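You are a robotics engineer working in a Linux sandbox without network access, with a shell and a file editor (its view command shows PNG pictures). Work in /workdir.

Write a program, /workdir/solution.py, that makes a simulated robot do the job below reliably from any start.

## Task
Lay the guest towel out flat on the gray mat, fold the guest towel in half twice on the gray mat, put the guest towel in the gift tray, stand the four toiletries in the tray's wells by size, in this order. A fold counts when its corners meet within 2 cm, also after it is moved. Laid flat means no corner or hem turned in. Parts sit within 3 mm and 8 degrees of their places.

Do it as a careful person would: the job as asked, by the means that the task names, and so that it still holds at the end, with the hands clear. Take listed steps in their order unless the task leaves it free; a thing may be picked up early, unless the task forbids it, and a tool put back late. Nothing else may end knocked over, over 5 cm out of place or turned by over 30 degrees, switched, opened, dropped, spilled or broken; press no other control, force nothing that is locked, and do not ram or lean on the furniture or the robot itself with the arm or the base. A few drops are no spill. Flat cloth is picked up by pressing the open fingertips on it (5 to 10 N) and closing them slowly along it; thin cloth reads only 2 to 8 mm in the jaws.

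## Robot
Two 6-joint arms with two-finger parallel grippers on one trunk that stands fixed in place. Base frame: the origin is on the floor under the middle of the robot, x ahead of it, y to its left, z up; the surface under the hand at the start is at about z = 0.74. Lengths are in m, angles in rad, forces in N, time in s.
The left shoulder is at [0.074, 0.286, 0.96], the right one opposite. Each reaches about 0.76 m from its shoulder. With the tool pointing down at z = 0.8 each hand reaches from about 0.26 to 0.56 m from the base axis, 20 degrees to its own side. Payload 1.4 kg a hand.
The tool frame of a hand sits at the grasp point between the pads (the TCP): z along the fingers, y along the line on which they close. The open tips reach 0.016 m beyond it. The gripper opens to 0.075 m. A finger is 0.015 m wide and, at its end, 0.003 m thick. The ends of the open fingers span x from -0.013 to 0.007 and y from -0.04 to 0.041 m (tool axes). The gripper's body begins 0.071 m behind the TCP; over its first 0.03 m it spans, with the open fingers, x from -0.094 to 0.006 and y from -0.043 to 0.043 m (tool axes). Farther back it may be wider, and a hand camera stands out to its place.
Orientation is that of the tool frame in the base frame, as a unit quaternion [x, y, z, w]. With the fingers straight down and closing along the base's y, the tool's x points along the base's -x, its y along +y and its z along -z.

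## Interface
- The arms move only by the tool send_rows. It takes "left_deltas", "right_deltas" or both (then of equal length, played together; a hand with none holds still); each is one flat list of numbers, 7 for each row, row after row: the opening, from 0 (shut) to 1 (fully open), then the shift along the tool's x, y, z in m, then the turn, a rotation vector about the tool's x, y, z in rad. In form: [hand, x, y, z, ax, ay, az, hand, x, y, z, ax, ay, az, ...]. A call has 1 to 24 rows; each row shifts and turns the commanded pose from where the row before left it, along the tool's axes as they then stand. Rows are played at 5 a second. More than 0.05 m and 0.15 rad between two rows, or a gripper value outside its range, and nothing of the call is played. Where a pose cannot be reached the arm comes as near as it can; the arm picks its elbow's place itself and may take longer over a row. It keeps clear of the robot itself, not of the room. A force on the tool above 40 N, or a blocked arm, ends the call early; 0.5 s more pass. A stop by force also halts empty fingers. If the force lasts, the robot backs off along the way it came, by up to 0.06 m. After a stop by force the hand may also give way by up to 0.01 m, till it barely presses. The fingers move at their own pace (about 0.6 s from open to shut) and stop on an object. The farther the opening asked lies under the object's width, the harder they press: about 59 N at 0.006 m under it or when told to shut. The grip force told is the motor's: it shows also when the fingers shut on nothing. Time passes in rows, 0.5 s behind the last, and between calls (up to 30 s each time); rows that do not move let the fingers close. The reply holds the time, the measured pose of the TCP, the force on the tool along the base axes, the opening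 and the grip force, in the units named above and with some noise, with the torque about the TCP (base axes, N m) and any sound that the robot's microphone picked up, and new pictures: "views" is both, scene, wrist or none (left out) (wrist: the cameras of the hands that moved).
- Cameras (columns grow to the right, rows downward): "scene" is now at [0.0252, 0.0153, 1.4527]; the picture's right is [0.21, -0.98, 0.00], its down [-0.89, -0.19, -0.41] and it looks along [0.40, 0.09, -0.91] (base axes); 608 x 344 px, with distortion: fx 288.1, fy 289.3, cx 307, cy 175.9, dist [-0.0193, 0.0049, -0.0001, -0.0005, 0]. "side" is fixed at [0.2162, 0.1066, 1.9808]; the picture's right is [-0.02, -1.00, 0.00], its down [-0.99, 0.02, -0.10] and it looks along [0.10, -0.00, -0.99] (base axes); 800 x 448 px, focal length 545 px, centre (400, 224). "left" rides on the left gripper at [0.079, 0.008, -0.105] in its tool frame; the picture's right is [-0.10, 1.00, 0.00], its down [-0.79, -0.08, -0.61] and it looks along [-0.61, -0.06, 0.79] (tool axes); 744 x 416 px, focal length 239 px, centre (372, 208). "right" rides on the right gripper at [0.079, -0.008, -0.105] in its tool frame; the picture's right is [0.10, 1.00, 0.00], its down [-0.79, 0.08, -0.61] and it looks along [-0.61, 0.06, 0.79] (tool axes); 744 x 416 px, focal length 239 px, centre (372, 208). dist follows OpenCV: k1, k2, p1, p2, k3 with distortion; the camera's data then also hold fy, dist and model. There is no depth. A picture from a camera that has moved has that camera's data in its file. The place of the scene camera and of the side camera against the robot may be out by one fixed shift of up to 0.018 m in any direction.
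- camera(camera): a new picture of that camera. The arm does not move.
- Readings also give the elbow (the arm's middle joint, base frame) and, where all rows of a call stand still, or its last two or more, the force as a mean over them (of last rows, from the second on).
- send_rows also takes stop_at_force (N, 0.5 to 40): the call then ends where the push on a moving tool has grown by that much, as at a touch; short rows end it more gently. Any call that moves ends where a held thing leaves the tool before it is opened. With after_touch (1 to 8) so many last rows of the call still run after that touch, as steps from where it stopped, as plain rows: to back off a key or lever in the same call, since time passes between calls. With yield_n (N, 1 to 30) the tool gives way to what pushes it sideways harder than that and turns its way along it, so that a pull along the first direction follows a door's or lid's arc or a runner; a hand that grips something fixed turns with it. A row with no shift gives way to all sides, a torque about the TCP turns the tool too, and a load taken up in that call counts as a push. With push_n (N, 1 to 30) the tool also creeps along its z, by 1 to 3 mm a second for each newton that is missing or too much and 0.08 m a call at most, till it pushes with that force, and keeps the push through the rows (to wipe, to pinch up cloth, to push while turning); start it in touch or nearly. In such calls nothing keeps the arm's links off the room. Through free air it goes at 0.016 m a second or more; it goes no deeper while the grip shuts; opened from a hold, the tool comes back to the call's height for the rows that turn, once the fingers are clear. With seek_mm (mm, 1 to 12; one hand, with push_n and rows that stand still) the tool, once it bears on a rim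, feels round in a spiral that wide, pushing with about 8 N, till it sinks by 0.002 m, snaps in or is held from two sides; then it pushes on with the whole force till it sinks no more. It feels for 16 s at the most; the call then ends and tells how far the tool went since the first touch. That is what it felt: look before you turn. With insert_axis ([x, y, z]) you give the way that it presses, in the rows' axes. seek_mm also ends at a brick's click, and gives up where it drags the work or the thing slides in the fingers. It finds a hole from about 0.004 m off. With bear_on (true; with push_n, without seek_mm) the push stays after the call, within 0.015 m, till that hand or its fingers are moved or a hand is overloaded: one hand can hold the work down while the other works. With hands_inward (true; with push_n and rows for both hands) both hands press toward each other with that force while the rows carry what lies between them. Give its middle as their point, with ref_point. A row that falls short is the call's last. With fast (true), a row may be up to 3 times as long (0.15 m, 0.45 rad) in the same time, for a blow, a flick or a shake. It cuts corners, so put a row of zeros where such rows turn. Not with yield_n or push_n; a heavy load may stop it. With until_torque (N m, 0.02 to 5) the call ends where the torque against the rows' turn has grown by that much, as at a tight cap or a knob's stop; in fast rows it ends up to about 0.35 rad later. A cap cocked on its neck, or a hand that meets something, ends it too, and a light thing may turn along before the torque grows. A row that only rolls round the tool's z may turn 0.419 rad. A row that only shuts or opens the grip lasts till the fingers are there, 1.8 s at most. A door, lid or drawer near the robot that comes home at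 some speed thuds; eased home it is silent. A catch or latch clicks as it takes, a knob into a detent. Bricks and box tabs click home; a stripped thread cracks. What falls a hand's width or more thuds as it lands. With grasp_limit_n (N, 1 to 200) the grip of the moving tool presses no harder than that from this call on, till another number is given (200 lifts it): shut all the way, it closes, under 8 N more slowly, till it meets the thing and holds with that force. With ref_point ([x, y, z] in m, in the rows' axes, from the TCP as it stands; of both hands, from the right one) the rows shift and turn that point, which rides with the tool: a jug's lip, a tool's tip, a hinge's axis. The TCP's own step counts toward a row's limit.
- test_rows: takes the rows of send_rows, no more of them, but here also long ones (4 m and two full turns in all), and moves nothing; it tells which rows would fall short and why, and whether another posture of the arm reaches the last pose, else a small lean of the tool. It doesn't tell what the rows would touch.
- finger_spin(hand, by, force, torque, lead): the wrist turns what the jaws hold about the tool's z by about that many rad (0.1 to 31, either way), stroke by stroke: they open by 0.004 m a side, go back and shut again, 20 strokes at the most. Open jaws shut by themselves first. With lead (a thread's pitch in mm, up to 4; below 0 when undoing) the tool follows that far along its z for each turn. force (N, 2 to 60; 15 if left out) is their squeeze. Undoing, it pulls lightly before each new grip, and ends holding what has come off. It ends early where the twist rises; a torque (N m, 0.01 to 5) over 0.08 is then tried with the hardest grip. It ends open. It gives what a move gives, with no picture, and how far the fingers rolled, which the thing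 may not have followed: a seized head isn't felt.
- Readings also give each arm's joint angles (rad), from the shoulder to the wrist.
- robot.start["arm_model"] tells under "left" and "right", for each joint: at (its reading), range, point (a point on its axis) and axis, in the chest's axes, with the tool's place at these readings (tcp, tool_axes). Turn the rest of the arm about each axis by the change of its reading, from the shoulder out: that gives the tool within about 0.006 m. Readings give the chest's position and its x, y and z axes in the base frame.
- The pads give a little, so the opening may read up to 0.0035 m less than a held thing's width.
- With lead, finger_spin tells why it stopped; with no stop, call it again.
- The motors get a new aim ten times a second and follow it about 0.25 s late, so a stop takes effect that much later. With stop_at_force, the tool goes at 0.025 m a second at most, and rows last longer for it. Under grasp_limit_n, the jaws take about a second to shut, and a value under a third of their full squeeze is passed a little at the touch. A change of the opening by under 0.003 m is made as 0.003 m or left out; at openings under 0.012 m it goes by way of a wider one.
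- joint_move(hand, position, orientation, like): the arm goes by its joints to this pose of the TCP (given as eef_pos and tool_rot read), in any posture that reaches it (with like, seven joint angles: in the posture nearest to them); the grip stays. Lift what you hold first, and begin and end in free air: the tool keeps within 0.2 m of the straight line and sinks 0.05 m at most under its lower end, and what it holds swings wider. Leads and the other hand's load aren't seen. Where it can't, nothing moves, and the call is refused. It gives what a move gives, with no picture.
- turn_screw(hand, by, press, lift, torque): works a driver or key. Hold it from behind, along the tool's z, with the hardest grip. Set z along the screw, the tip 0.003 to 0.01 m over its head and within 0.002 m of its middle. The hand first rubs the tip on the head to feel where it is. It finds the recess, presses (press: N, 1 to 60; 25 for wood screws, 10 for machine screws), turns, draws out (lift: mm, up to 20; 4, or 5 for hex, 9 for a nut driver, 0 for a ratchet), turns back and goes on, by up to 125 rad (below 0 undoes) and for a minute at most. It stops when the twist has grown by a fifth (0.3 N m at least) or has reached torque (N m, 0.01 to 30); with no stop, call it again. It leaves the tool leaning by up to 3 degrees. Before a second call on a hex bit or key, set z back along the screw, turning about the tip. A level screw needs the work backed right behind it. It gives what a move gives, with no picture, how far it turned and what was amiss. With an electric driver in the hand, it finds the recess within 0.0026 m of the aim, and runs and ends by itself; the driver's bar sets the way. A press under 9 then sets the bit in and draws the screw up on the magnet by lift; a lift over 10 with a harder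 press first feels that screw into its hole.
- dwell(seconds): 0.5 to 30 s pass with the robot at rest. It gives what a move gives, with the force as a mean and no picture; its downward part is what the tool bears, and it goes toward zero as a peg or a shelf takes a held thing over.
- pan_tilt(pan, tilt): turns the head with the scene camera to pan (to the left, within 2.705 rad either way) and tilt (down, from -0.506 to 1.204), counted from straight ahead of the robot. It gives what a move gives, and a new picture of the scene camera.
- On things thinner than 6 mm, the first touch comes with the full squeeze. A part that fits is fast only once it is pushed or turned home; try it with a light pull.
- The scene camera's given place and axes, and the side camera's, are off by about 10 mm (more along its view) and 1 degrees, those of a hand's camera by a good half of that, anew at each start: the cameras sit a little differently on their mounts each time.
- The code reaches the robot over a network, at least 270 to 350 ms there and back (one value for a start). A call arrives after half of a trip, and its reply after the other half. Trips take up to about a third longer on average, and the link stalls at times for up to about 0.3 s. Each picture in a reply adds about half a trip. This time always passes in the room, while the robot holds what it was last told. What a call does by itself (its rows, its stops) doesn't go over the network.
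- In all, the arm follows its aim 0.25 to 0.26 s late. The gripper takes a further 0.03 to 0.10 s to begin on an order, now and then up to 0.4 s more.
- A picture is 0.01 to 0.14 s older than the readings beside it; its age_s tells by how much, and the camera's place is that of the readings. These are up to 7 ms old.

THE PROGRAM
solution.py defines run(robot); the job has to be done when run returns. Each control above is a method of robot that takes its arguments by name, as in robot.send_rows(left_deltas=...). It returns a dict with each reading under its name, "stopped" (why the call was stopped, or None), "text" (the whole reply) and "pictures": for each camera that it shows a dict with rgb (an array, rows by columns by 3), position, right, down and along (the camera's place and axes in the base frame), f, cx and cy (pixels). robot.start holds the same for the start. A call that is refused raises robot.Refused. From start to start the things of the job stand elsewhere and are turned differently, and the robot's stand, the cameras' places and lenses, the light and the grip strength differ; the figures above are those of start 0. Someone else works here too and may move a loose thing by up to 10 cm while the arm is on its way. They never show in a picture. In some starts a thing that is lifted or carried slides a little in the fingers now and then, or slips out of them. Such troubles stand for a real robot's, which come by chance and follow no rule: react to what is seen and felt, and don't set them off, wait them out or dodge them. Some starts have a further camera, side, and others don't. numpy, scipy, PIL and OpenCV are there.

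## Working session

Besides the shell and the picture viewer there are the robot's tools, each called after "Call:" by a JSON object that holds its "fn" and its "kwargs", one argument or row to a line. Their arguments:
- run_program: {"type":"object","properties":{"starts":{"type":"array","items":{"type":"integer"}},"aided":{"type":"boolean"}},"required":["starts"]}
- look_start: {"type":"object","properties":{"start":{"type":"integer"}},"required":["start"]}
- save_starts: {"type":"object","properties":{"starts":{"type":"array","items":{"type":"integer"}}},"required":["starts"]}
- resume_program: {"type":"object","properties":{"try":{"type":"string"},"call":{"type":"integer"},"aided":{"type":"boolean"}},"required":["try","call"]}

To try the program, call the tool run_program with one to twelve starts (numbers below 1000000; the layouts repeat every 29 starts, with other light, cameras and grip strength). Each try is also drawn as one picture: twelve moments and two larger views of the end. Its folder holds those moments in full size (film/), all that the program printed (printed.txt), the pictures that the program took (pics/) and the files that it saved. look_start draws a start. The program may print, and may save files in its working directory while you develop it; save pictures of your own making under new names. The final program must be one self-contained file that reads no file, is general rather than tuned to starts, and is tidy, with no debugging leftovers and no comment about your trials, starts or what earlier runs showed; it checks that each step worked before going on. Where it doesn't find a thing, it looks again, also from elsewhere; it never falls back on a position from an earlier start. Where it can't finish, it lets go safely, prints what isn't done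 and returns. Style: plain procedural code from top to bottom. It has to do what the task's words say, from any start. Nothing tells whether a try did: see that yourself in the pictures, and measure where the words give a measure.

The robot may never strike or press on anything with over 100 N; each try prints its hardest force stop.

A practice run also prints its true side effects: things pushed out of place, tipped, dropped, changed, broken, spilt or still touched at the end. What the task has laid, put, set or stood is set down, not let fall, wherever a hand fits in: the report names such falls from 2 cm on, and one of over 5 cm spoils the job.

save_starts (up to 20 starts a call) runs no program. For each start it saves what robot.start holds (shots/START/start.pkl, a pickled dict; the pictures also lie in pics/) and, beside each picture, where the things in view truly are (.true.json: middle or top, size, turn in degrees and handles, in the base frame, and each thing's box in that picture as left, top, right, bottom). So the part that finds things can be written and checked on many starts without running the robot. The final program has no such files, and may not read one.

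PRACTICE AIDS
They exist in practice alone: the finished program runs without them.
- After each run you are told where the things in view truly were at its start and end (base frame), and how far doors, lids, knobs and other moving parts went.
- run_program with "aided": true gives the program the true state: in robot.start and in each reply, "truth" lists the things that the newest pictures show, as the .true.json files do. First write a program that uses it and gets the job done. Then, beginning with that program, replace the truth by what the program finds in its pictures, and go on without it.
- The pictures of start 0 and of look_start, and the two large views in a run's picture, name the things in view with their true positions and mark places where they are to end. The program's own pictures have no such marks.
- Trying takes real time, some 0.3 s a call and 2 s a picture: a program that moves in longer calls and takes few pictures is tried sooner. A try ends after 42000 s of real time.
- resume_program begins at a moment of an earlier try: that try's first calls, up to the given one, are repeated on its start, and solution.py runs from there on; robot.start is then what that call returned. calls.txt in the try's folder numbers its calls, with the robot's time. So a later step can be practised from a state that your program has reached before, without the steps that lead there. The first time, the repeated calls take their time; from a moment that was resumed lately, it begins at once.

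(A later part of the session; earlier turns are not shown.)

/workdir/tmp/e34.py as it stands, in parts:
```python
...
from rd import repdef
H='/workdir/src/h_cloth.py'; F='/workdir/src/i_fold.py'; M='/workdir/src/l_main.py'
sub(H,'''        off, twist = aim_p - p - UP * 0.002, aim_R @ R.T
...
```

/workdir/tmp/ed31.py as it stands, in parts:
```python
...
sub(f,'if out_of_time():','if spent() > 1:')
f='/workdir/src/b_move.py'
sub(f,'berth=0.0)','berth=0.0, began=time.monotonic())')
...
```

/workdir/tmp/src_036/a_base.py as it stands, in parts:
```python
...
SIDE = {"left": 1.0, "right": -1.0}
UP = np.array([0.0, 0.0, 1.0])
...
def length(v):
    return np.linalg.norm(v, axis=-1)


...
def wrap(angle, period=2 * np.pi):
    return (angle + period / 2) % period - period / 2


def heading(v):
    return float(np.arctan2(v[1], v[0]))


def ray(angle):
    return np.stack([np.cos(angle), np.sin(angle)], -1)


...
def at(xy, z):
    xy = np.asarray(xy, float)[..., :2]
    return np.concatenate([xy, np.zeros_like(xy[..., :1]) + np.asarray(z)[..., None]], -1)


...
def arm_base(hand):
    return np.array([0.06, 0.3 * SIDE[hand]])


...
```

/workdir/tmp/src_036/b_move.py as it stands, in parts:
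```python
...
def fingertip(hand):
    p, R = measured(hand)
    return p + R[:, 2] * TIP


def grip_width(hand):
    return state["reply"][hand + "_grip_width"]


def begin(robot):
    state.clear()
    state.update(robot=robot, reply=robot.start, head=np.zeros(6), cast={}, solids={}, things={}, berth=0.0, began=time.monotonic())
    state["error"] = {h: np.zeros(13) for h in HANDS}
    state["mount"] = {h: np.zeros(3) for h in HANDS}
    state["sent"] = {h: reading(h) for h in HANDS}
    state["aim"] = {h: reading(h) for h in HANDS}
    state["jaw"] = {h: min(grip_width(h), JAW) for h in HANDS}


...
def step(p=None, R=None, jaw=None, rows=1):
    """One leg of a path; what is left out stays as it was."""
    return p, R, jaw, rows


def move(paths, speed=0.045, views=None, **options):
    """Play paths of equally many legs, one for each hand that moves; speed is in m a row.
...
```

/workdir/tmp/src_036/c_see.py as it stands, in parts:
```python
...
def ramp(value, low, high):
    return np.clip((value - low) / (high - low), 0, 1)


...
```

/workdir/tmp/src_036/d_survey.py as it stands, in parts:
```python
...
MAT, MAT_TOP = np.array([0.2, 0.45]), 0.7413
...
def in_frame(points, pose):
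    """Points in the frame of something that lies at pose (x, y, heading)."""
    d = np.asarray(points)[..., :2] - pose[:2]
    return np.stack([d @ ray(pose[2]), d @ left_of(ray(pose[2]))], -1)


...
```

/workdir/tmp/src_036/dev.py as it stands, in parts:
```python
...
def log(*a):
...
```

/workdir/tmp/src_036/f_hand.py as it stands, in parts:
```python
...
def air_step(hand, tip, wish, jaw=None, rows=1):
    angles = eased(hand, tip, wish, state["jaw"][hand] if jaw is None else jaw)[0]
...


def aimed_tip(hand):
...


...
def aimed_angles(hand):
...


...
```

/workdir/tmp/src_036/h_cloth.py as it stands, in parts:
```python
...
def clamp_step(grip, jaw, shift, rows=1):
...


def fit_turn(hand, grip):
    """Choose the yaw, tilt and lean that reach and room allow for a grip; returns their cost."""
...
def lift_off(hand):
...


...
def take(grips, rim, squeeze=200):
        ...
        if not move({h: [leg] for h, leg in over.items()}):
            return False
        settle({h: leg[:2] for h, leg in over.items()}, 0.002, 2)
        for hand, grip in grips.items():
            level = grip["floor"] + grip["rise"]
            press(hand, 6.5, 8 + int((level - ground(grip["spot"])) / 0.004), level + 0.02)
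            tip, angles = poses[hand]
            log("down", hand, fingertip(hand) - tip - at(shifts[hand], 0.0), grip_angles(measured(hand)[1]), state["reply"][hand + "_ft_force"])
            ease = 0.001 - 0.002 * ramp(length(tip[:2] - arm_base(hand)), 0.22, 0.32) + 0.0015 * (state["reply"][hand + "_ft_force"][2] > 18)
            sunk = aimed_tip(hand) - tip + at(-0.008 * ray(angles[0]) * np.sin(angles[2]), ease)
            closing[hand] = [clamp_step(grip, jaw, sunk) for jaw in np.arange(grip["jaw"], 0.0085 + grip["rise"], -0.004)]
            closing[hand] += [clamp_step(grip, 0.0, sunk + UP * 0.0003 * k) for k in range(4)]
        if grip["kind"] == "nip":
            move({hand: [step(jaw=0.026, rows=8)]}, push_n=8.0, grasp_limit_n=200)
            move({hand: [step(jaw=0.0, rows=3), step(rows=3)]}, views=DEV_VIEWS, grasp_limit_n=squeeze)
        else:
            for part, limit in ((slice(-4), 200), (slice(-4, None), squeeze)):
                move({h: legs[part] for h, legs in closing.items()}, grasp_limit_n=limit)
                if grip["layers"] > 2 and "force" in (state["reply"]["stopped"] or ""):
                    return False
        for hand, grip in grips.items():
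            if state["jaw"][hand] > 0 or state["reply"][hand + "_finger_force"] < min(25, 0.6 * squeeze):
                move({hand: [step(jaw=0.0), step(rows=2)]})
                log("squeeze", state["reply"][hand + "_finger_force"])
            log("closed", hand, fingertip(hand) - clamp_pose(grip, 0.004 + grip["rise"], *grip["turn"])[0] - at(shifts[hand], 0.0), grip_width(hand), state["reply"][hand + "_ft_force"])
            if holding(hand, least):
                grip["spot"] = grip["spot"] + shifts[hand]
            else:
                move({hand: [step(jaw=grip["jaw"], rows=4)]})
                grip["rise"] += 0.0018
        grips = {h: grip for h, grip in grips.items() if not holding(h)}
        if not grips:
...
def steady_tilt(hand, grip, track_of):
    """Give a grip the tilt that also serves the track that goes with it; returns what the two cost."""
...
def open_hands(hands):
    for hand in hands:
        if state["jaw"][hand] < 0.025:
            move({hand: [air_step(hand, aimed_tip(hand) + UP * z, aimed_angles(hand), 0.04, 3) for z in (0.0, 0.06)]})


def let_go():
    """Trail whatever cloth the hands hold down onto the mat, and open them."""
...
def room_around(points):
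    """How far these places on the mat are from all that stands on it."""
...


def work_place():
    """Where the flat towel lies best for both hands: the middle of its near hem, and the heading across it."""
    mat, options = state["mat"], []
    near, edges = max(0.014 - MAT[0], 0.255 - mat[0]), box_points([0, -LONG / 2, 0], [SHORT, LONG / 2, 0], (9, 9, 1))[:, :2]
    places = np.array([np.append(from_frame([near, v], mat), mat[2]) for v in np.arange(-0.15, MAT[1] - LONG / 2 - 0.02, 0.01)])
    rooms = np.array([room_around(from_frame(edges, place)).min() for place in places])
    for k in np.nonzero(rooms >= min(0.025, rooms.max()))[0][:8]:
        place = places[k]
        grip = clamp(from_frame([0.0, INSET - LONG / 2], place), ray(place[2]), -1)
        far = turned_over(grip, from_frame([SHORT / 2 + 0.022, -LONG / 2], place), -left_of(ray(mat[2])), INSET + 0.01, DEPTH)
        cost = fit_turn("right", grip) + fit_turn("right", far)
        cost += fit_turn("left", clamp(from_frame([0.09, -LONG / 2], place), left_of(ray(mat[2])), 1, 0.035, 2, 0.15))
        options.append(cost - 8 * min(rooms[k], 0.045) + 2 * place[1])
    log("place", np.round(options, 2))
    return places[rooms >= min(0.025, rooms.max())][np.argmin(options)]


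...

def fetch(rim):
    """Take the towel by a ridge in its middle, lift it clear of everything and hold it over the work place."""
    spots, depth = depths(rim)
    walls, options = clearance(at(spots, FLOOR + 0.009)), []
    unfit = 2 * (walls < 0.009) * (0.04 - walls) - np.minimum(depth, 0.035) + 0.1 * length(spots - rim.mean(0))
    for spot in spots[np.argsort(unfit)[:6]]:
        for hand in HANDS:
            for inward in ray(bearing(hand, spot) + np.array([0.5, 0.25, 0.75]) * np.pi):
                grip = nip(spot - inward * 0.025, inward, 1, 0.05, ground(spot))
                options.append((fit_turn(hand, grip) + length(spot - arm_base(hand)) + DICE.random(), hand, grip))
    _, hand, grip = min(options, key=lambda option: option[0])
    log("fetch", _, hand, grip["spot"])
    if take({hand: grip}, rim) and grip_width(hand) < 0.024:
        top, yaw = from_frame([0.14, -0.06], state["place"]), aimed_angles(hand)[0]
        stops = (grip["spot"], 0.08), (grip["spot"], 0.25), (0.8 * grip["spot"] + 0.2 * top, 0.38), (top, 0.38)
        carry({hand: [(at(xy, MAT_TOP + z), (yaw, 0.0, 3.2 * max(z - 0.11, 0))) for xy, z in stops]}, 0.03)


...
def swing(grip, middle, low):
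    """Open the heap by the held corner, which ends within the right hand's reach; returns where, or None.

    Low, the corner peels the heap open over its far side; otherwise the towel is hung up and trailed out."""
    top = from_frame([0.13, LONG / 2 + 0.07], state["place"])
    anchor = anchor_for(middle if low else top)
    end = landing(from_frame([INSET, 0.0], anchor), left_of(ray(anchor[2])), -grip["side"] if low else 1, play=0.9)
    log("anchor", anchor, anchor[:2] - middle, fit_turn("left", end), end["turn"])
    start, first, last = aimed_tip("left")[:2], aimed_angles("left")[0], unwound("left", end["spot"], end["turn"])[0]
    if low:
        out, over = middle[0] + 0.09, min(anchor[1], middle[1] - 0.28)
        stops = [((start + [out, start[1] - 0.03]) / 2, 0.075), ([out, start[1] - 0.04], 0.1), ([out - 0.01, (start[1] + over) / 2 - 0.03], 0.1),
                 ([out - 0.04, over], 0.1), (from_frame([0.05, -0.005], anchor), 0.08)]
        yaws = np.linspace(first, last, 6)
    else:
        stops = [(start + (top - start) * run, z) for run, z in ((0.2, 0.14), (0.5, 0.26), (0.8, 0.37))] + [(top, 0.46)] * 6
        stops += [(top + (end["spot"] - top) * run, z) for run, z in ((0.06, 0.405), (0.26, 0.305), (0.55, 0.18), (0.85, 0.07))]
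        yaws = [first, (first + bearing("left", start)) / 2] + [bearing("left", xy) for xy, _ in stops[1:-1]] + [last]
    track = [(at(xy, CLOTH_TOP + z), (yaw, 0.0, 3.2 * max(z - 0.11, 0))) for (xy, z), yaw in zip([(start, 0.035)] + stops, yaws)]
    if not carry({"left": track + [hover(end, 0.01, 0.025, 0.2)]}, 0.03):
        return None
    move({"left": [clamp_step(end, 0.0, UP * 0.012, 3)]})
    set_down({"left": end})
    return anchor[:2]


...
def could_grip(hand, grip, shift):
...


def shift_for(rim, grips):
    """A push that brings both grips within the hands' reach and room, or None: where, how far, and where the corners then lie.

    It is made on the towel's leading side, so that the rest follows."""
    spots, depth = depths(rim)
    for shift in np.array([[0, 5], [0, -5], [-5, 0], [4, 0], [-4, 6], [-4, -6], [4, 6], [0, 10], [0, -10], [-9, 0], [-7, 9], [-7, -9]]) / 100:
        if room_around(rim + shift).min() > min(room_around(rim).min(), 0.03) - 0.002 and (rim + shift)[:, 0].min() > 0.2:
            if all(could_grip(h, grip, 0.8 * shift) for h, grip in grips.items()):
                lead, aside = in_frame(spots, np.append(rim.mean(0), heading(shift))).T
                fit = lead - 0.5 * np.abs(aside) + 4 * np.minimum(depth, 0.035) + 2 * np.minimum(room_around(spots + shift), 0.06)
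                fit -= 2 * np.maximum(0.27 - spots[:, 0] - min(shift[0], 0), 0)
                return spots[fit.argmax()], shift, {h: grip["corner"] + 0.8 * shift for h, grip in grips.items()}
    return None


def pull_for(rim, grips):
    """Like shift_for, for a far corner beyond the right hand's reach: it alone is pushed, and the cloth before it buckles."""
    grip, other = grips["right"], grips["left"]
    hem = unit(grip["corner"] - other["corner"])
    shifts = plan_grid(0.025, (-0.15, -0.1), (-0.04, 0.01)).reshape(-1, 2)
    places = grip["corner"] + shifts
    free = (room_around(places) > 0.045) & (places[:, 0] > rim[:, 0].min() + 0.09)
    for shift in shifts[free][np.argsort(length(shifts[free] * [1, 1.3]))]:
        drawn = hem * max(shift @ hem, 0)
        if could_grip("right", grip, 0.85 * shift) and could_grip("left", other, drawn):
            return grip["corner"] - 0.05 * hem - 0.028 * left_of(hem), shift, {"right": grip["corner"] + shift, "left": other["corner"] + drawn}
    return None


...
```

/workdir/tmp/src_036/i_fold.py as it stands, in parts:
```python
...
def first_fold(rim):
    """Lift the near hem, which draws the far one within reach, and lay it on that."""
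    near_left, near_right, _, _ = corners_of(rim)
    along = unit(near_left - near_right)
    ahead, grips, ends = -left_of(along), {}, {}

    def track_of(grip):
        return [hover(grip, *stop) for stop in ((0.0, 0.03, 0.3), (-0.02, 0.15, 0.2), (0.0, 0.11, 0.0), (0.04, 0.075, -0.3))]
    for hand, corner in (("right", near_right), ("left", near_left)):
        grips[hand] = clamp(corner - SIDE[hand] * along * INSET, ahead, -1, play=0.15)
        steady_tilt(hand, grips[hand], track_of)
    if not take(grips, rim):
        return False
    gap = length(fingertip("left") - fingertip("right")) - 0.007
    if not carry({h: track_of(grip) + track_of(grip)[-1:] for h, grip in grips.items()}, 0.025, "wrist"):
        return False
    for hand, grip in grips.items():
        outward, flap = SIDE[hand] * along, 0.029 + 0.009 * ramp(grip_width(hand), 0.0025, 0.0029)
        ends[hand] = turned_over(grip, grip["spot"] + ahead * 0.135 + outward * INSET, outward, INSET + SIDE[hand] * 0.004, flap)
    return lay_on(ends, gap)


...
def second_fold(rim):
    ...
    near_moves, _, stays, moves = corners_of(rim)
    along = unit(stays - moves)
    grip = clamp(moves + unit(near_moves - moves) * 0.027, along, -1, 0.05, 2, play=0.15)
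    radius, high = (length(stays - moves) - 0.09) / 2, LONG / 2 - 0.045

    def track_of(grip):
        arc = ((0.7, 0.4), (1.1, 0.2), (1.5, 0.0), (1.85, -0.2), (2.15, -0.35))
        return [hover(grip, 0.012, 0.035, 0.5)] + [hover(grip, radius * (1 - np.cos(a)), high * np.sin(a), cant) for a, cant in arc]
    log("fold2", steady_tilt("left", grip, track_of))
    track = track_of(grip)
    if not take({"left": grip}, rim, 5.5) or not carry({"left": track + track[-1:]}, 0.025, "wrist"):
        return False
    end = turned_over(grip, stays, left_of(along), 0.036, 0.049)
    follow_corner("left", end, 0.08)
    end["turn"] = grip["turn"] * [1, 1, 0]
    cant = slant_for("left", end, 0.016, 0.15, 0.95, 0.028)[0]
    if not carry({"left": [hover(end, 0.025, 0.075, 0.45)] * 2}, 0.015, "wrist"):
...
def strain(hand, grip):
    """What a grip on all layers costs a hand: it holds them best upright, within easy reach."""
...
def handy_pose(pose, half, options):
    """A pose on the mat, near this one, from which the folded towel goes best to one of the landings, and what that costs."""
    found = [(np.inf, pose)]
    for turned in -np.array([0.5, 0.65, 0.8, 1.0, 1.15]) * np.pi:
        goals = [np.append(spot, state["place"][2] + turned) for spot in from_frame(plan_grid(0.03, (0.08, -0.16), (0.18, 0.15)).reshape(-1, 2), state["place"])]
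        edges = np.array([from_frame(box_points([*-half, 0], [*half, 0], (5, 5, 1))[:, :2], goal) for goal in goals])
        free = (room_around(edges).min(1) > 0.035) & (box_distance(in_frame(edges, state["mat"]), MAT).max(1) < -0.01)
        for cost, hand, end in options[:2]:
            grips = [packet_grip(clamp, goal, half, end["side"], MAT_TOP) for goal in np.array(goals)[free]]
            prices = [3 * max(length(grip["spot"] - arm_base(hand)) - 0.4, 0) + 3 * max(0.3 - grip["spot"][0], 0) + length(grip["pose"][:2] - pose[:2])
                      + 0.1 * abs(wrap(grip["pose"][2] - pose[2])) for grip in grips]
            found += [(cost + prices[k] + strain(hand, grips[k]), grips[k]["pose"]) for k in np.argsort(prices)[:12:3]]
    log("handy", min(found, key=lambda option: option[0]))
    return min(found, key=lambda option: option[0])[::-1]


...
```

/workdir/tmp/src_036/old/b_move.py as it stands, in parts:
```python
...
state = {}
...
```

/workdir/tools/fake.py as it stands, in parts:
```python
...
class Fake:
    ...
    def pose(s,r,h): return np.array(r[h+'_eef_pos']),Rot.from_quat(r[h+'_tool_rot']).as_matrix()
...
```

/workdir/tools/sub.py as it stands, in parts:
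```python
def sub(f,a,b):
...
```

```bash
cd /workdir; cat src/k_wells.py; cat tools/fake.py | head -60
```

```text
# ---------------------------------------------------------------- standing the toiletries in their wells

SPINS = np.arange(24) * np.pi / 12
GRIP_FORCE = 40.0
NUDGES = np.array([[0, 0], [1, 0], [-1, 0], [0, 1], [0, -1]]) * 0.002


def note_tray(pose):
    state["tray"] = pose
    state["solids"].update(tray_solids(pose))
    if "towel" in state["solids"]:
        state["solids"]["towel"] = np.append(from_frame(COMPARTMENT, pose), pose[2]), np.array([0.06, 0.09]), 0.0, 0.795


def well(name, tray=None):
    return at(from_frame([WELL_LINE, WELLS[name][0]], state["tray"] if tray is None else tray), FLOOR)


def without_load(view):
    """The picture with the towel and the toiletries blanked out."""
    return without_things({**view, "hidden": view["hidden"] | grown(cloth(view) > 0.5, 2)}, state["things"])


def other_views():
    """Pictures of the table from the head and then from the hands, each taken only when it is asked for."""
    park(HANDS)
    yield look("scene")
    for pan in (-0.3, 0.8):
        view = seen("scene", state["robot"].pan_tilt(pan=pan, tilt=1.1))
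        state["robot"].pan_tilt(pan=0.3, tilt=1.1)
        yield view
    for hand, x, y in (("right", 0.36, -0.28), ("right", 0.33, -0.05), ("left", 0.33, 0.1), ("left", 0.36, 0.45)):
        travel({hand: ([x, y, 0.97], (bearing(hand, [x, y]), 0.0, 0.3))}, JAW, "wrist")
        view = seen(hand)
        park([hand])
        yield view


def shows(view, name, foot, axes):
    """Whether a picture has a toiletry's colour where it would be at this pose."""
    body, cap = thing_pixels(view, name, foot, axes)
    return own_colour(view, name)[grown(body | cap, 2)].sum() > 0.25 * (cap if name == "pot" else body).sum() > 1


def take_stock(stood):
    """Note anew where the tray and the toiletries are; returns those of the stood ones that are still in their wells."""
    known, tray = {}, None
    for view in other_views():
        if tray is None:
            tray = tray_near(without_load(view))
            if tray is not None and (length(tray - state["tray"]) > 0.03 or length(tray[:2] - state["tray"][:2]) > 0.008):
                note_tray(tray)
        for name in [name for name in ("pot", "tube", "balm", "vial") if name not in known]:
            pose = (well(name), np.eye(3)) if name in stood else state["things"].get(name)
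            if pose is None or not shows(view, name, *pose):
                pose = find_thing(without_things(view, known), name, state["mat"][:2], 0.7)
            if pose is not None:
                known[name] = pose
                note_thing(name, *pose)
        if tray is not None and len(known) == len(TOILETRIES):
            break
    state["things"] = known
    log("stock", tray, [(name, off_truth(name, *pose)) for name, pose in known.items()])
    return {name for name in stood if name in known and length(known[name][0][:2] - well(name)[:2]) < 0.02}


def tray_near(view):
    """The tray's pose in a picture: near where it was last seen, else anywhere; None if it doesn't show."""
    pose, counts = fit_tray(view, state["tray"], (6, 4, 3, 2))
    return pose if counts[1] > max(0.5 * counts[0], 40) else find_tray(view)


def grasp_pose(name, foot, axes, spin, lean):
    """The fingertips' middle and the hand's axes for a grasp across a toiletry's upper part."""
    R = axes @ grip_axes(np.stack(np.broadcast_arrays(spin, 0.0, lean), -1))
    return foot + axes[:, 2] * (TOILETRIES[name][4] - TOILETRIES[name][5] + 0.006) + R[..., 2] * 0.006, R


def best_spin(hand, name, foot, axes, lean, spare):
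    """The turn about a toiletry's axis that leaves arm, hand and camera the most room, and a cost that is above 10 if none does."""
    tips, R = grasp_pose(name, foot, axes, SPINS, lean)
    places = tips - R[..., 2] * TIP
    points = hand_points(hand, min(2 * TOILETRIES[name][0] + spare, JAW))
    margin = np.minimum(*(reach_margin(hand, places + UP * z, R) for z in (-0.005, 0.06)))
    room = clearance(places[:, None] + points @ R.transpose(0, 2, 1), [name]).min(1)
    low = foot + UP * 0.013 + unit(at(R[..., 0], 0.0)) * TOILETRIES[name][0]
    sight = low + np.linspace(0.1, 0.6, 8)[:, None, None] * (places + R @ [0.079, 0.0, -0.105] - low)
    cost = ramp(-margin, -0.4, 0) + 1.5 * ramp(-room, -0.012, 0) + 0.8 * ramp(-clearance(sight, [name]).min(0), -0.01, 0)
    cost += 0.1 * np.abs(joint_angles(hand, places, R)[0][:, 5]) + 10 * (margin < 0.08) + 10 * (room < -0.002)
    return SPINS[cost.argmin()], cost.min() + ramp(length(foot[:2] - arm_base(hand)), 0.4, 0.7)


def plan_move(name):
    """The hand and its lean that serve best to take a toiletry to its well, or to a bare place if it lies, and that place."""
    foot, axes = state["things"][name]
    lying = axes[2, 2] < 0.5
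    plans = []
    for hand in HANDS:
        for lean in (-0.9, -0.8, 0.8, 0.9, 1.0, 1.1) if lying else np.arange(-8, 10) * 0.1:
            cost = best_spin(hand, name, foot, axes, lean, 0.018)[1] + abs(lean - 0.1) + 3 * (lying and lean < 0)
            plans += [(cost + best_spin(hand, name, goal, np.eye(3), lean, 0.012)[1] + 2 * length(goal - foot), hand, lean, goal)
                      for goal in (free_spots(name) if lying else [well(name)])]
    plan = min(plans, key=lambda plan: plan[0])
    log("plan", name, plan)
    return plan[1:]


def free_spots(name):
    """Bare, level places near a toiletry, where it can be stood."""
    spots = plan_grid(0.02, (0.24, -0.25), (0.45, 0.45)).reshape(-1, 2)
    level = box_distance(in_frame(spots, state["mat"]), MAT) < -0.03
    for other, (pose, half, rounding, _) in state["solids"].items():
        beside = box_distance(in_frame(spots, pose), half) - rounding
        level &= np.abs(beside) > 0.03 if other == "board" else (beside > 0.045) | (other == name)
    nearest = np.argsort(length(spots[level] - state["things"][name][0][:2]))
    return [at(spot, ground(spot)) for spot in spots[level][nearest[:40:4]]]


def close_look(hand, name):
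    """Find a toiletry anew in the hand's newest picture; returns whether it is there."""
    view = seen(hand)
    others = {"vial", "balm"} & set(state["things"]) - {name}
    found = find_thing(without_things(view, others), name, state["things"][name][0][:2], 0.13)
    guesses = [pose for pose in (found, state["things"][name]) if pose is not None and shows(view, name, *pose)]
    if not guesses:
        return False
    foot, axes, agrees = max((fit_thing(view, name, *pose, np.array([0.005] * 3 + [0.12 if pose[1][2, 2] < 0.5 else 0.01] * 2))
                              for pose in guesses), key=lambda fit: fit[2])
    if agrees < 0.55:
        leaning = fit_thing(view, name, *guesses[0], np.array([0.007] * 3 + [0.22] * 2))
        foot, axes, agrees = leaning if leaning[2] > agrees + 0.2 else (foot, axes, agrees)
    if axes[2, 2] < 0.5 and name == "balm":
        ends = foot + np.array([np.linspace(0.004, 0.016, 9), np.linspace(0.049, 0.061, 9)])[..., None] * axes[:, 2]
        pinkness = np.median(sample(view["red"] - view["yellow"], project(view, ends)), 1)
        if pinkness[0] > pinkness[1]:
            foot, axes = foot + axes[:, 2] * TOILETRIES[name][4], axes * [-1, 1, -1]
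        log("pink", pinkness, axes[:, 2])
    log("close", name, round(state["score"], 2), len(guesses), round(agrees, 2), off_truth(name, foot, axes))
    if agrees > 0.4:
        note_thing(name, foot, axes)
    return agrees > 0.4


def approach(name):
    """Bring an open hand over a toiletry by sight; returns the hand, where it is to go and the pose for the grasp, or None."""
    plan = None
    for _ in range(6):
        before, height = state["things"][name], 0.012 if plan else 0.045
        hand, lean, goal = plan = plan or plan_move(name)
        tip, R = grasp_pose(name, *before, best_spin(hand, name, *before, lean, 0.018)[0], lean)
        park([other for other in HANDS if other != hand])
        there = travel({hand: (tip + UP * (TOILETRIES[name][5] + height), grip_angles(R))}, JAW, "wrist")
        if not there or not close_look(hand, name):
            return None
        foot, axes = state["things"][name]
        moved = length(foot - before[0]) + 0.03 * length(axes[:, 2] - before[1][:, 2])
        if moved > 0.03 or best_spin(hand, name, foot, axes, lean, 0.018)[1] > 10:
            plan = None
        elif height < 0.02 and moved < 0.014:
            return hand, goal, tip_step(*grasp_pose(name, foot, axes, heading(-(axes.T @ R)[:, 0]), lean))[:2]
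    return None


def pick(hand, name, p, R):
    """Grasp a toiletry at a pose; returns its foot and axes in the tool frame, or None."""
    width, over = 2 * TOILETRIES[name][0], measured(hand)[0][2] - p[2]
    correct({hand: (p + UP * over, R)})
    if not move({hand: [step(jaw=min(width + 0.018, JAW)), step(state["aim"][hand][0] - UP * over, rows=5), step(rows=2)]}):
        return None
    settle({hand: (p, R)}, 0.003, 1)
    move({hand: [step(jaw=0.0), step(rows=2)]}, grasp_limit_n=GRIP_FORCE, views="wrist")
    log("gripped", grip_width(hand), state["reply"][hand + "_finger_force"], measured(hand)[0] - p)
    (p, R), (foot, axes) = measured(hand), state["things"][name]
    pitch = np.arctan2(*(R.T @ axes)[::2, 2])
    return (R.T @ (foot - p) * [1, 0, 1], turn([0, pitch, 0]), 0.0) if abs(grip_width(hand) - width) < 0.007 else None


def in_hand(hand, name, held):
    """The held toiletry's foot and axes in the tool frame and their agreement with the hand's newest picture, or None."""
    view = seen(hand)
    p, R = view["tool"]
    fit = fit_thing(view, name, p + R @ held[0], R @ held[1], np.array([0.003, 0.001, 0.003, 0.01, 0.02]))
    if fit[2] < max(0.8 * held[2], 0.4):
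        slid = max((fit_thing(view, name, p + R @ held[0] - UP * drop, R @ held[1], np.array([0.008, 0.001, 0.008, 0.02, 0.2]))
                    for drop in (0.0, 0.022)), key=lambda fit: fit[2])
        log("slid", fit[2], slid[2])
        fit = slid if slid[2] > fit[2] + 0.12 else fit
    foot, axes, agrees = fit
    log("held", name, R.T @ (foot - p), R.T @ axes[:, 2], round(agrees, 2), off_truth(name, foot, axes))
    state["things"][name] = foot, axes
    return (R.T @ (foot - p), R.T @ axes, agrees) if agrees > 0.35 and grip_width(hand) > TOILETRIES[name][0] else None


def standing_pose(hand, held, foot):
    """The tool's pose, near its present one, that stands what it holds upright with its foot at a place."""
    R = measured(hand)[1]
    R = upright(R @ held[1][:, 2]).T @ R
    return foot - R @ held[0], R


def held_lean(held):
    return np.arctan2(-held[1][0, 2], -held[1][2, 2])


def bring(hand, name, held, goal):
    """Lift a held toiletry and carry it, with room under it to slide a little in the fingers, until it hangs over a place."""
    lean = held_lean(held)
    R = grip_axes([best_spin(hand, name, goal, np.eye(3), lean, 0.012)[0], 0.0, lean])
    tip = goal + UP * 0.055 + R @ (UP * TIP - held[0])
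    ring = held[0] + at(ray(SPINS[::2]) * TOILETRIES[name][0], 0.0) @ held[1].T
    points = np.vstack([ring, ring - held[1][:, 2] * 0.036, hand_points(hand, 2 * TOILETRIES[name][0])])
    start, first, last = aimed_tip(hand) + UP * 0.03, aimed_angles(hand), unwound(hand, tip, grip_angles(R))
    count = 4 + int(max(length(tip - start) / 0.025, length(last - first) / 0.15))
    places, angles = sweep(hand, start, tip, count), np.linspace(first, last, count + 1)
    lifts = np.arange(16) * 0.008
    needed = []
    for place, wish in zip(places, angles):
        p, R = air_step(hand, place, wish)[:2]
        around = p + points @ R.T + np.array([[0, 0, 0], [1, 1, 0], [1, -1, 0], [-1, 1, 0], [-1, -1, 0]])[:, None] * 0.004
        free = clearance(around + lifts[:, None, None, None] * UP, [name]).min((1, 2)) > 0.006
        needed.append(lifts[free.argmax() if free.any() else -1])
    places[:, 2] += ndimage.maximum_filter1d(needed, 5)
    log("bring", places[:, 2].max(), count)
    path = [tip_step(start, state["aim"][hand][1], rows=2)] + [air_step(hand, place, wish) for place, wish in zip(places, angles)]
    return move({hand: path + [air_step(hand, tip, last, rows=2), step(rows=3)]}, 0.04, "wrist")


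def well_in_view(hand, name):
    """Where the hand's newest picture shows the bottom of a toiletry's well, or None."""
    view = without_load(seen(hand))

    def sight(x):
        return nudged(view, np.array([x[4], x[5], 0, 0, 0, -x[3]])), tray_edges(x[:3], view["p"])
    for guess in (lambda: state["tray"], lambda: find_tray(view)):
        pose = guess()
        if pose is not None:
            x, counts = fit_outlines([(sight, range(6))], np.append(pose, [0, 0, 0]), [0.015, 0.015, 0.05, 0.005, 0.012, 0.012], (16, 11, 8, 5, 3, 2))
            log("tray", x - np.append(state["tray"], [0, 0, 0]), counts)
            if counts[0, 1] > max(0.6 * counts[0, 0], 30):
                note_tray(x[:3])
                fitted = sight(x)[0]
                return view["p"] + view["R"] @ fitted["R"].T @ (well(name) - fitted["p"])
    return None


def set_upright(hand, name, held, spot=None):
    """Carry the held toiletry to its well, or to a bare spot, line it up by sight and press it down; returns whether it is down."""
    misses, pushes = 0, 0
    if not bring(hand, name, held, well(name) if spot is None else spot):
        return False
    for _ in range(20):
        held = in_hand(hand, name, held)
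        bottom = held and (well_in_view(hand, name) if spot is None else spot)
        if bottom is None or pushes == len(NUDGES):
            return False
        p, R = measured(hand)
        foot, tilt = p + R @ held[0], np.arccos(min((R @ held[1])[2, 2], 1))
        off = foot - bottom - at(from_frame(NUDGES[pushes], np.array([0, 0, heading(R[:, 0])])), STRIP_TOP - FLOOR + 0.006)
        slack = (0.001 if spot is None else 0.004) + 0.0004 * misses
        log("well", off, round(tilt, 2), truth_in_well(name))
        misses += 1
        if length(off[:2]) > 0.025 or tilt > 0.25:
            bring(hand, name, held, bottom)
        elif length(off[:2]) > slack or abs(off[2]) > slack + 0.003 or tilt > 0.035 + 0.004 * misses:
            correct({hand: standing_pose(hand, held, foot - off)}, "wrist", 1.0 if misses < 4 else 0.6)
        else:
            move({hand: [step(rows=12)]}, push_n=6.0, insert_axis=(-state["aim"][hand][1][2]).tolist(), views=DEV_VIEWS)
            p, R = measured(hand)
            log("sunk", p + R @ held[0] - bottom, state["reply"][hand + "_ft_force"], truth_in_well(name))
            if spot is not None or (p + R @ held[0] - bottom)[2] < 0.005:
                return True
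            p = state["aim"][hand][0]
            move({hand: [step(p + UP * 0.022, rows=2), step(p + UP * 0.012, rows=2), step(rows=3)]}, views="wrist")
            misses, pushes = 0, pushes + 1
    return False


def release(hand, name):
    """Open the hand a little, and draw it up."""
    p, jaw = state["aim"][hand][0], min(2 * TOILETRIES[name][0] + 0.014, JAW)
    path = [step(jaw=jaw, rows=3), step(rows=2), step(p + UP * 0.02, rows=2), step(p + UP * 0.06), step(jaw=JAW, rows=3)]
    move({hand: path}, grasp_limit_n=200, views="wrist")


def in_well(hand, name):
    """Whether the hand's newest picture shows a toiletry upright and down in its well."""
    bottom = well_in_view(hand, name)
    if bottom is None:
        return False
    foot, _, agrees = fit_thing(seen(hand), name, bottom + UP * 0.003, np.eye(3), np.array([0.003, 0.003, 0.006, 0.01, 0.01]))
    log("in well", name, foot - bottom, agrees, truth_in_well(name))
    if agrees < 0.45 or length(foot[:2] - bottom[:2]) > 0.006 or foot[2] - bottom[2] > 0.008:
        return False
    note_thing(name, well(name), np.eye(3))
    return True


def stand_in_well(name):
    """One go at taking a toiletry to its well, or at standing it up if it lies; returns whether it is in its well."""
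    plan = approach(name)
    if plan is None:
        return False
    hand, goal, grasp = plan
    if length(state["things"][name][0][:2] - well(name)[:2]) < 0.02 and in_well(hand, name):
        return True
    spot = goal if state["things"][name][1][2, 2] < 0.5 else None
    held = pick(hand, name, *grasp)
    held = held and in_hand(hand, name, held)
    down = held and set_upright(hand, name, held, spot)
    if not down and grip_width(hand) > TOILETRIES[name][0]:
        held = held and in_hand(hand, name, held)
        if held:
            spot = min(free_spots(name), key=lambda spot: best_spin(hand, name, spot, np.eye(3), held_lean(held), 0.012)[1])
        if not held or not set_upright(hand, name, held, spot):
            move({hand: [step(rows=24)]}, push_n=3.0, insert_axis=(-state["aim"][hand][1][2]).tolist())
    release(hand, name)
    if down and spot is None and in_well(hand, name):
        return True
    close_look(hand, name)
    return False


def stand_toiletries():
    """Stand each toiletry in its well, the widest first; returns the names of those that aren't there in the end."""
    goes, stood = dict.fromkeys(TOILETRIES, 0), set()
    while True:
        stood = take_stock(stood)
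        to_do = [name for name in TOILETRIES if name in state["things"] and name not in stood and goes[name] < 6]
        if not to_do:
            return [name for name in TOILETRIES if name not in stood]
        for name in to_do:
            if dev_late(): return to_do
            goes[name] += 1
            if not stand_in_well(name):
                log("AGAIN", name)
                break
            log("DONE", name)
            stood.add(name)
# offline smoke test: flat-shaded pictures, perfect arms, towel follows a script
import sys,pickle,numpy as np,os,json,importlib.util,cv2,copy,time
sys.path.insert(0,'/workdir/tools')
import viz
from scipy.spatial.transform import Rotation as Rot
class Fake:
    class Refused(Exception): pass
    def __init__(s,n,mod):
        s.start=pickle.load(open(f'/workdir/shots/{n%29}/start.pkl','rb')); s.m=mod; s.T=viz.truth(n)
        s.start['truth']=list(s.T.values()); s.r=dict(s.start); s.k=0; s.mount={}; s.releases=0; s.held=False; s.shut=False
        for h in('left','right'):
            p,R=s.pose(s.start,h); q=s.start['pictures'][h]; s.mount[h]=R.T@(np.array(q['position'])-p),R.T@np.column_stack([q['right'],q['down'],q['along']])
        s.head=dict(s.start['pictures']['scene']); s.mat=np.array(s.T['gray mat_top']['top'][:2])
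    def pose(s,r,h): return np.array(r[h+'_eef_pos']),Rot.from_quat(r[h+'_tool_rot']).as_matrix()
    def latch(s):
        e=s.m.state.get('expect'); g=s.m.ground; cur=getattr(s,'pk',None)
        if e is not None and (getattr(s,'rel',4)!=s.releases or g(e[:2])==s.m.MAT_TOP and (cur is None or g(cur[:2])==s.m.MAT_TOP)): s.pk=e; s.rel=s.releases
        return getattr(s,'pk',None)
    def towel(s):
        k=s.releases-1; m=s.m; f=lambda P:m.from_frame(np.array(P),m.state['place'])
        if k<0:
            e=pickle.load(open('/workdir/tmp/rims.pkl','rb'))[0]; o=s.mat-[0.371,0.19]; return e[4][:,:2]+o,e[2][::3]+o
        if k==0: P=f([[0.06,0.15],[0.06,-0.18],[0.3,-0.06],[0.31,0.15]]); return P[[3,0,1,2]],P
        if k==1 and s.held and s.r['left_eef_pos'][2]>0.79 and s.r['right_eef_pos'][2]>0.79 and s.r['left_grip_width']<0.01 and s.r['right_grip_width']<0.01: P=f([[0.02,0.188],[0.02,-0.188],[0.155,-0.188],[0.155,0.188]])
        elif k==1: P=f([[0,0.188],[0,-0.188],[0.258,-0.188],[0.258,0.188]])
        elif k==2: P=f([[0.02,0.188],[0.02,-0.188],[0.15,-0.188],[0.15,0.188]])
        elif s.latch() is not None: P=m.from_frame(np.array([[.098,.068],[-.098,.068],[-.098,-.068],[.098,-.068]]),s.latch())
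        else: P=f((np.array([[0.025,0.188],[0.025,0.005],[0.155,0.005],[0.155,0.188]])-[0,0.0])*[1,-1])[::-1]
        return P,P
    def render(s,name,r):
        q=dict(s.head if name=='scene' else s.start['pictures'][name])
        if name!='scene':
            p,R=s.pose(r,name); cp,cR=s.mount[name]; A=R@cR; q.update(position=p+R@cp,right=A[:,0],down=A[:,1],along=A[:,2])
        q={k:(np.array(v) if isinstance(v,list) else v) for k,v in q.items()}
        if q.get('dist') is None: q.pop('dist',None)
        im=np.zeros_like(q['rgb']); im[:]=(200,155,105)
        def poly(P,col):
            P=np.concatenate([np.linspace(a,b,20) for a,b in zip(P,np.roll(P,-1,0))]); uv=viz.proj(q,P)-0.5; uv=np.clip(uv[np.isfinite(uv).all(1)],-9000,9000)
            if len(uv)>2: cv2.fillPoly(im,[np.round(uv*16).astype(np.int32)],col,cv2.LINE_AA,4)
        poly(viz.rect(s.mat,[0.4,0.9],0,0.7413)[::30],(150,150,150))
        b=s.T['black prep board']; poly(viz.rect(b['centre'],b['size'],b['yaw'],0.75)[::30],(70,70,72))
        b=s.T['gift tray']; poly(viz.rect(b['centre'],b['size'],b['yaw'],0.774)[::30],(105,80,70))
        P=s.towel()[1]; poly(np.c_[P,np.full(len(P),0.745 if s.releases<4 else s.m.ground(P.mean(0))+0.015)],(160,135,200))
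        if name!='scene':
            for side in(1,-1):
                uv=viz.proj(q,p+s.m.finger_points(r[name+'_grip_width']+0.002,side)@R.T)-0.5; cv2.fillConvexPoly(im,cv2.convexHull(np.round(uv).astype(np.int32)),(35,35,35))
        q['rgb']=im; return q
    def done(s,r,cams):
        r['pictures']={c:s.render(c,r) for c in cams}; t=copy.deepcopy(s.start['truth'])
        for x in t:
            if x['name']=='guest towel': x['own_corners']=np.c_[s.towel()[0],np.full(4,0.743)].tolist(); x['lies_open']=1.0 if s.releases==2 else 0.4
        r['truth']=t; s.r=r; return r
    def pan_tilt(s,pan,tilt):
        a=np.array([np.cos(pan)*np.cos(tilt),np.sin(pan)*np.cos(tilt),-np.sin(tilt)]); r=np.array([np.sin(pan),-np.cos(pan),0])
        s.head.update(along=a,right=r,down=np.cross(a,r)); return s.done(dict(s.r),['scene'])
    def camera(s,camera): return s.done(dict(s.r),[camera])
    def send_rows(s,**k):
        r=dict(s.r); lim=3 if k.get('fast') else 1; s.k+=1; hs=[h for h in('left','right') if h+'_deltas' in k]; r['stopped']=None; r['text']=''
        for h in hs:
            p,R=s.pose(r,h)
```

```bash
cd /workdir; cat > tmp/fix1.py <<'E'
import sys; sys.path.insert(0,'tools')
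from sub import sub
h,i,l='src/h_cloth.py','src/i_fold.py','src/l_main.py'
sub(h,'''            ease = 0.001 - 0.002 * ramp(length(tip[:2] - arm_base(hand)), 0.22, 0.32) + 0.0015 * (state["reply"][hand + "_ft_force"][2] > 18)
            sunk = aimed_tip(hand) - tip + at(-0.008 * ray(angles[0]) * np.sin(angles[2]), ease)
            closing[hand] = [clamp_step(grip, jaw, sunk) for jaw in np.arange(grip["jaw"], 0.0085 + grip["rise"], -0.004)]
            closing[hand] += [clamp_step(grip, 0.0, sunk + UP * 0.0003 * k) for k in range(4)]
''','''            out = tip[:2] - arm_base(hand)
            ease = 0.001 - 0.002 * ramp(length(out), 0.22, 0.32) + 0.0015 * (state["reply"][hand + "_ft_force"][2] > 18)
            sunk = aimed_tip(hand) - tip + at(-0.008 * ray(angles[0]) * np.sin(angles[2]), ease)
            give = UP * 0.0025 * (grip["layers"] > 2 and length(out) < 0.38) * np.sin(angles[0] - heading(out)) ** 2
            closing[hand] = [clamp_step(grip, jaw, sunk + give * ramp(-jaw, -0.05, -0.024))
                             for jaw in np.arange(grip["jaw"], 0.0085 + grip["rise"], -0.004)]
            closing[hand] += [clamp_step(grip, 0.0, sunk + give + UP * 0.0003 * k) for k in range(4)]
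''')
sub(h,'''                if grip["layers"] > 2 and "force" in (state["reply"]["stopped"] or ""):
                    return False
''','''                if grip["layers"] > 2 and "force" in (state["reply"]["stopped"] or ""):
                    if grip_width(hand) < 0.034:
                        break
                    lift_off(hand)
                    return False
''')
sub(h,'''                move({hand: [step(jaw=0.0), step(rows=2)]})
                log("squeeze"''','''                move({hand: [step(jaw=0.0), step(rows=2)]}, grasp_limit_n=squeeze)
                log("squeeze"''')
sub(h,'''        if state["jaw"][hand] < 0.025:
            move({hand: [air_step(hand, aimed_tip(hand) + UP * z, aimed_angles(hand), 0.04, 3) for z in (0.0, 0.06)]})''',
'''        if min(state["jaw"][hand], grip_width(hand)) < 0.033:
            move({hand: [air_step(hand, aimed_tip(hand) + UP * z, aimed_angles(hand), 0.045, 4) for z in (0.007, 0.06)]})''')
sub(h,'''def work_place():''','''def stays_up(rim, shifts):
    """Whether the towel's middle keeps clear of the mat's near edge, where the table ends, if all of it is shifted so far."""
    return in_frame(rim.mean(0) + shifts, state["mat"])[..., 0] > 0.05 - MAT[0]


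def work_place():''')
sub(h,'''        if room_around(rim + shift).min() > min(room_around(rim).min(), 0.03) - 0.002 and (rim + shift)[:, 0].min() > 0.2:
            if all(could_grip(h, grip, 0.8 * shift) for h, grip in grips.items()):''',
'''        if room_around(rim + shift).min() > min(room_around(rim).min(), 0.03) - 0.002 and (rim + shift)[:, 0].min() > 0.2:
            if stays_up(rim, shift) and all(could_grip(h, grip, 0.8 * shift) for h, grip in grips.items()):''')
sub(h,'''(places[:, 0] > rim[:, 0].min() + 0.09)''','''(places[:, 0] > rim[:, 0].min() + 0.09) & stays_up(rim, shifts)''')
sub(h,'''    log("anchor", anchor, anchor[:2] - middle, fit_turn("left", end), end["turn"])''','''    fit_turn("left", end)
    log("anchor", anchor, anchor[:2] - middle, end["turn"])''')
sub(h,'''    _, hand, grip = min(options, key=lambda option: option[0])
    log("fetch", _, hand''','''    _, hand, grip = min(options, key=lambda option: option[0])
    log("fetch", hand''')
sub(h,'''            fetch(rim)
            let_go()
''','''            state["fetches"] += 1
            if state["fetches"] > 12:
                raise LookupError("the towel can't be picked up")
            fetch(rim)
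            let_go()
''')
sub('src/b_move.py','berth=0.0, began=time.monotonic())','berth=0.0, fetches=0, began=time.monotonic())')
sub(i,'''    log("fold2", steady_tilt("left", grip, track_of))''','''    steady_tilt("left", grip, track_of)''')
sub(i,'fingertip("right")) - 0.007','fingertip("right")) - 0.006')
sub(i,'INSET + SIDE[hand] * 0.004, flap','INSET + SIDE[hand] * 0.003, flap')
sub(i,'''            prices = [3 * max(length(grip["spot"] - arm_base(hand)) - 0.4, 0) + 3 * max(0.3 - grip["spot"][0], 0) + length(grip["pose"][:2] - pose[:2])
                      + 0.1 * abs(wrap(grip["pose"][2] - pose[2])) for grip in grips]''',
'''            prices = [3 * max(abs(length(grip["spot"] - arm_base(hand)) - 0.355) - 0.045, 0) + 3 * max(0.3 - grip["spot"][0], 0)
                      + length(grip["pose"][:2] - pose[:2]) + 0.1 * abs(wrap(grip["pose"][2] - pose[2])) for grip in grips]''')
sub(i,'''(0.08, -0.16), (0.18, 0.15)''','''(0.08, -0.16), (0.21, 0.15)''')
sub(i,'''            found += [(cost + prices[k] + strain(hand, grips[k]), grips[k]["pose"]) for k in np.argsort(prices)[:12:3]]''',
'''            found += [(cost + prices[k] + strain(hand, grips[k]), grips[k]["pose"]) for k in np.argsort(prices)[:12:3]]''')
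E
python tmp/fix1.py; grep -n "def ramp" -A3 src/*.py; grep -n "def in_frame" -A8 src/c_see.py src/d_survey.py; sed -n 185,214p src/g_towel.py; sed -n 108,126p src/j_things.py; python -m pyflakes --version; cat tools/undef.py; sed -n 60,100p tools/fake.py
```

```text
src/c_see.py:109:def ramp(value, low, high):
src/c_see.py-110-    return np.clip((value - low) / (high - low), 0, 1)
src/c_see.py-111-
src/c_see.py-112-
src/d_survey.py:19:def in_frame(points, pose):
src/d_survey.py-20-    """Points in the frame of something that lies at pose (x, y, heading)."""
src/d_survey.py-21-    d = np.asarray(points)[..., :2] - pose[:2]
src/d_survey.py-22-    return np.stack([d @ ray(pose[2]), d @ left_of(ray(pose[2]))], -1)
src/d_survey.py-23-
src/d_survey.py-24-
src/d_survey.py-25-def from_frame(points, pose):
src/d_survey.py-26-    points = np.asarray(points, float)
src/d_survey.py-27-    return pose[:2] + points[..., :1] * ray(pose[2]) + points[..., 1:2] * left_of(ray(pose[2]))
    corner = grid[i, j] + cell * np.array([np.argmax((run > limit) & (run >= np.roll(run, -1))) for run in runs])
    inner = (np.abs(grid - corner + 0.028) < 0.02).all(-1) & ~grown(blind, 8)
    rim = max(cv2.findContours(grown(grown(on, -1), 1).astype(np.uint8), cv2.RETR_EXTERNAL, cv2.CHAIN_APPROX_NONE)[0], key=len)
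    rim = grid[rim[:, 0, 1], rim[:, 0, 0]]
    rim = rim if area(rim) > 0 else rim[::-1]
    onward, back, angle = bends(rim, 7)
    sharp = (angle == ndimage.minimum_filter1d(angle, 7, mode="wrap")) & (angle < 2.15) & ((onward + back).max(1) < 0.2)
    outer = np.vstack([rim[sharp & (rim > -0.045).all(1)], rim[np.argmax(rim.sum(1))]])
    return np.vstack([corner + [0.0012, 0.0], outer - 0.001]), top[inner].sum() / max(inner.sum(), 300)


def widest(points):
    return length(points[:, None] - points).max()


def peek_at_stack(corner, axes, z):
    """Look down on stacked corners with a hand's camera; returns what corner_stack tells, or None."""
    middle, options = corner - 0.01 * axes.sum(0), []
    for hand in [h for h in HANDS if length(middle - arm_base(h)) < 0.68]:
        for extra, eye in ((0.0, (0.02, 0.02, 0.16)), (0.5, (0.02, 0.02, 0.19)), (0.6, (-0.01, 0.03, 0.17)), (0.6, (0.03, -0.01, 0.17))):
            goal, cost = peek_pose(hand, at(middle + eye[:2] @ axes, z + eye[2]), at(middle, z))
            options.append((cost + extra + 2 * length(middle - arm_base(hand)) + 0.3 * (hand == "right"), hand, goal))
    for cost, hand, goal in sorted(options, key=lambda option: option[0])[:4]:
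        park([other for other in HANDS if other != hand])
        if cost < 12 and travel({hand: goal}, JAW, "wrist"):
            found = corner_stack(seen(hand), corner, axes, z)
            dev_stack(found, corner, axes, cost)
            if found:
                return found
    return None
        layers = [patch(image, 2) for image in (own, own, view["light"])]
        for axis in (UP, *at(ray(np.arange(24) * np.pi / 12), 0.0)):
            axes, level = upright(axis), ground(spot) + (height / 2 if axis[2] else radius)
            centre = on_level(view, np.round(pixel), level)
            body, cap = (patch(part, 1) > 0.5 for part in thing_pixels(view, name, centre - axis * height / 2, axes))
            coloured = {"pot": cap, "balm": body | cap}.get(name, body)
            contrast = (share(cap) - share(body)) * min(cap.sum(), body.sum(), 1)
            inside, around, shade = (cv2.filter2D(layer, -1, weights.astype(np.float32))[reach:-reach, reach:-reach]
                                     for layer, weights in zip(layers, (coloured, grown(body | cap, reach // 3), contrast)))
            fits = inside / (0.3 * coloured.sum() + 0.7 * around + 1)
            score = fits * (1 + 0.4 * np.clip(shade, -1, 1)) * (1 + 0.15 * axis[2])
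            if score.max() > best[0]:
                shift = np.array(np.unravel_index(score.argmax(), score.shape))[::-1] - reach
                best = score.max(), (on_level(view, np.round(pixel) + shift, level) - axis * height / 2, axes)
    state['score']=best[0]
    return best[1]


def note_thing(name, foot, axes):
import ast,builtins
src=open('/workdir/solution.py').read(); t=ast.parse(src)
defined=set(dir(builtins)); funcs=set()
for n in ast.walk(t):
    if isinstance(n,(ast.FunctionDef,ast.ClassDef)): defined.add(n.name); funcs.add(n.name)
    if isinstance(n,ast.Name) and isinstance(n.ctx,ast.Store): defined.add(n.id); n.id.isupper() and funcs.add(n.id)
    if isinstance(n,ast.arg): defined.add(n.arg)
    if isinstance(n,(ast.Import,ast.ImportFrom)):
        for a in n.names: defined.add((a.asname or a.name).split('.')[0])
used={n.id for n in ast.walk(t) if isinstance(n,ast.Name) and isinstance(n.ctx,ast.Load)}
print('undefined',used-defined,'unused',funcs-used)
            p,R=s.pose(r,h)
            rows=np.array(k[h+'_deltas']).reshape(-1,7); assert 1<=len(rows)<=24
            bad=9;room=9
            for row in rows:
                assert np.linalg.norm(row[1:4])<=0.05*lim+1e-9 and np.linalg.norm(row[4:])<=0.15*lim+1e-9
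                p=p+R@row[1:4];R=R@Rot.from_rotvec(row[4:]).as_matrix()
                bad=min(bad,s.m.reach_margin(h,p,R)); room=min(room,s.m.clearance(p+s.m.hand_points(h,row[0]*0.075)@R.T).min())
            if bad<0 or room<-0.009: print('  call',s.k,h,'margin',round(float(bad),3),'room',round(float(room),3),p.round(3),s.m.joint_angles(h,p,R)[0].round(1))
            if 'push_n' in k: A=R@np.array(k.get('insert_axis',[0,0,1.])); p=p+A*(s.m.ground(p[:2])+0.0032-p[2]-0.016*R[2,2])/A[2]; s.held=True; r[h+'_ft_force']=[0,0,10]
            r[h+'_eef_pos']=p.tolist();r[h+'_tool_rot']=Rot.from_matrix(R).as_quat().tolist();r[h+'_grip_width']=max(0.005,row[0]*0.075)
        if s.held and 'push_n' not in k and row[0]>0.1 and all(r[h+'_grip_width']>0.01 for h in('left','right')) and s.shut: s.held=False; s.releases+=1
        s.shut=any(r[h+'_grip_width']<0.01 for h in('left','right'))
        r['time_s']+=len(rows)*0.2+0.9
        return s.done(r,{'wrist':hs,'scene':['scene'],'both':hs+['scene']}.get(k.get('views'),[]))
for n in map(int,sys.argv[1:]):
    d=f'/workdir/tmp/fake_start{n}'; os.system(f'rm -rf {d}; mkdir -p {d}/pics'); os.chdir(d); t0=time.time()
    sp=importlib.util.spec_from_file_location('sol','/workdir/solution.py');m=importlib.util.module_from_spec(sp);sp.loader.exec_module(m)
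    f=Fake(n,m); m.run(f); print(n,'ok sim',round(f.r['time_s']),'calls',f.k,'real',round(time.time()-t0)); sys.stdout.flush(); os.system('grep -E "${PAT:-MISS}" log.txt | grep -v TOWEL | grep -v "^  #" | head -20')
python3.13: No module named pyflakes
```

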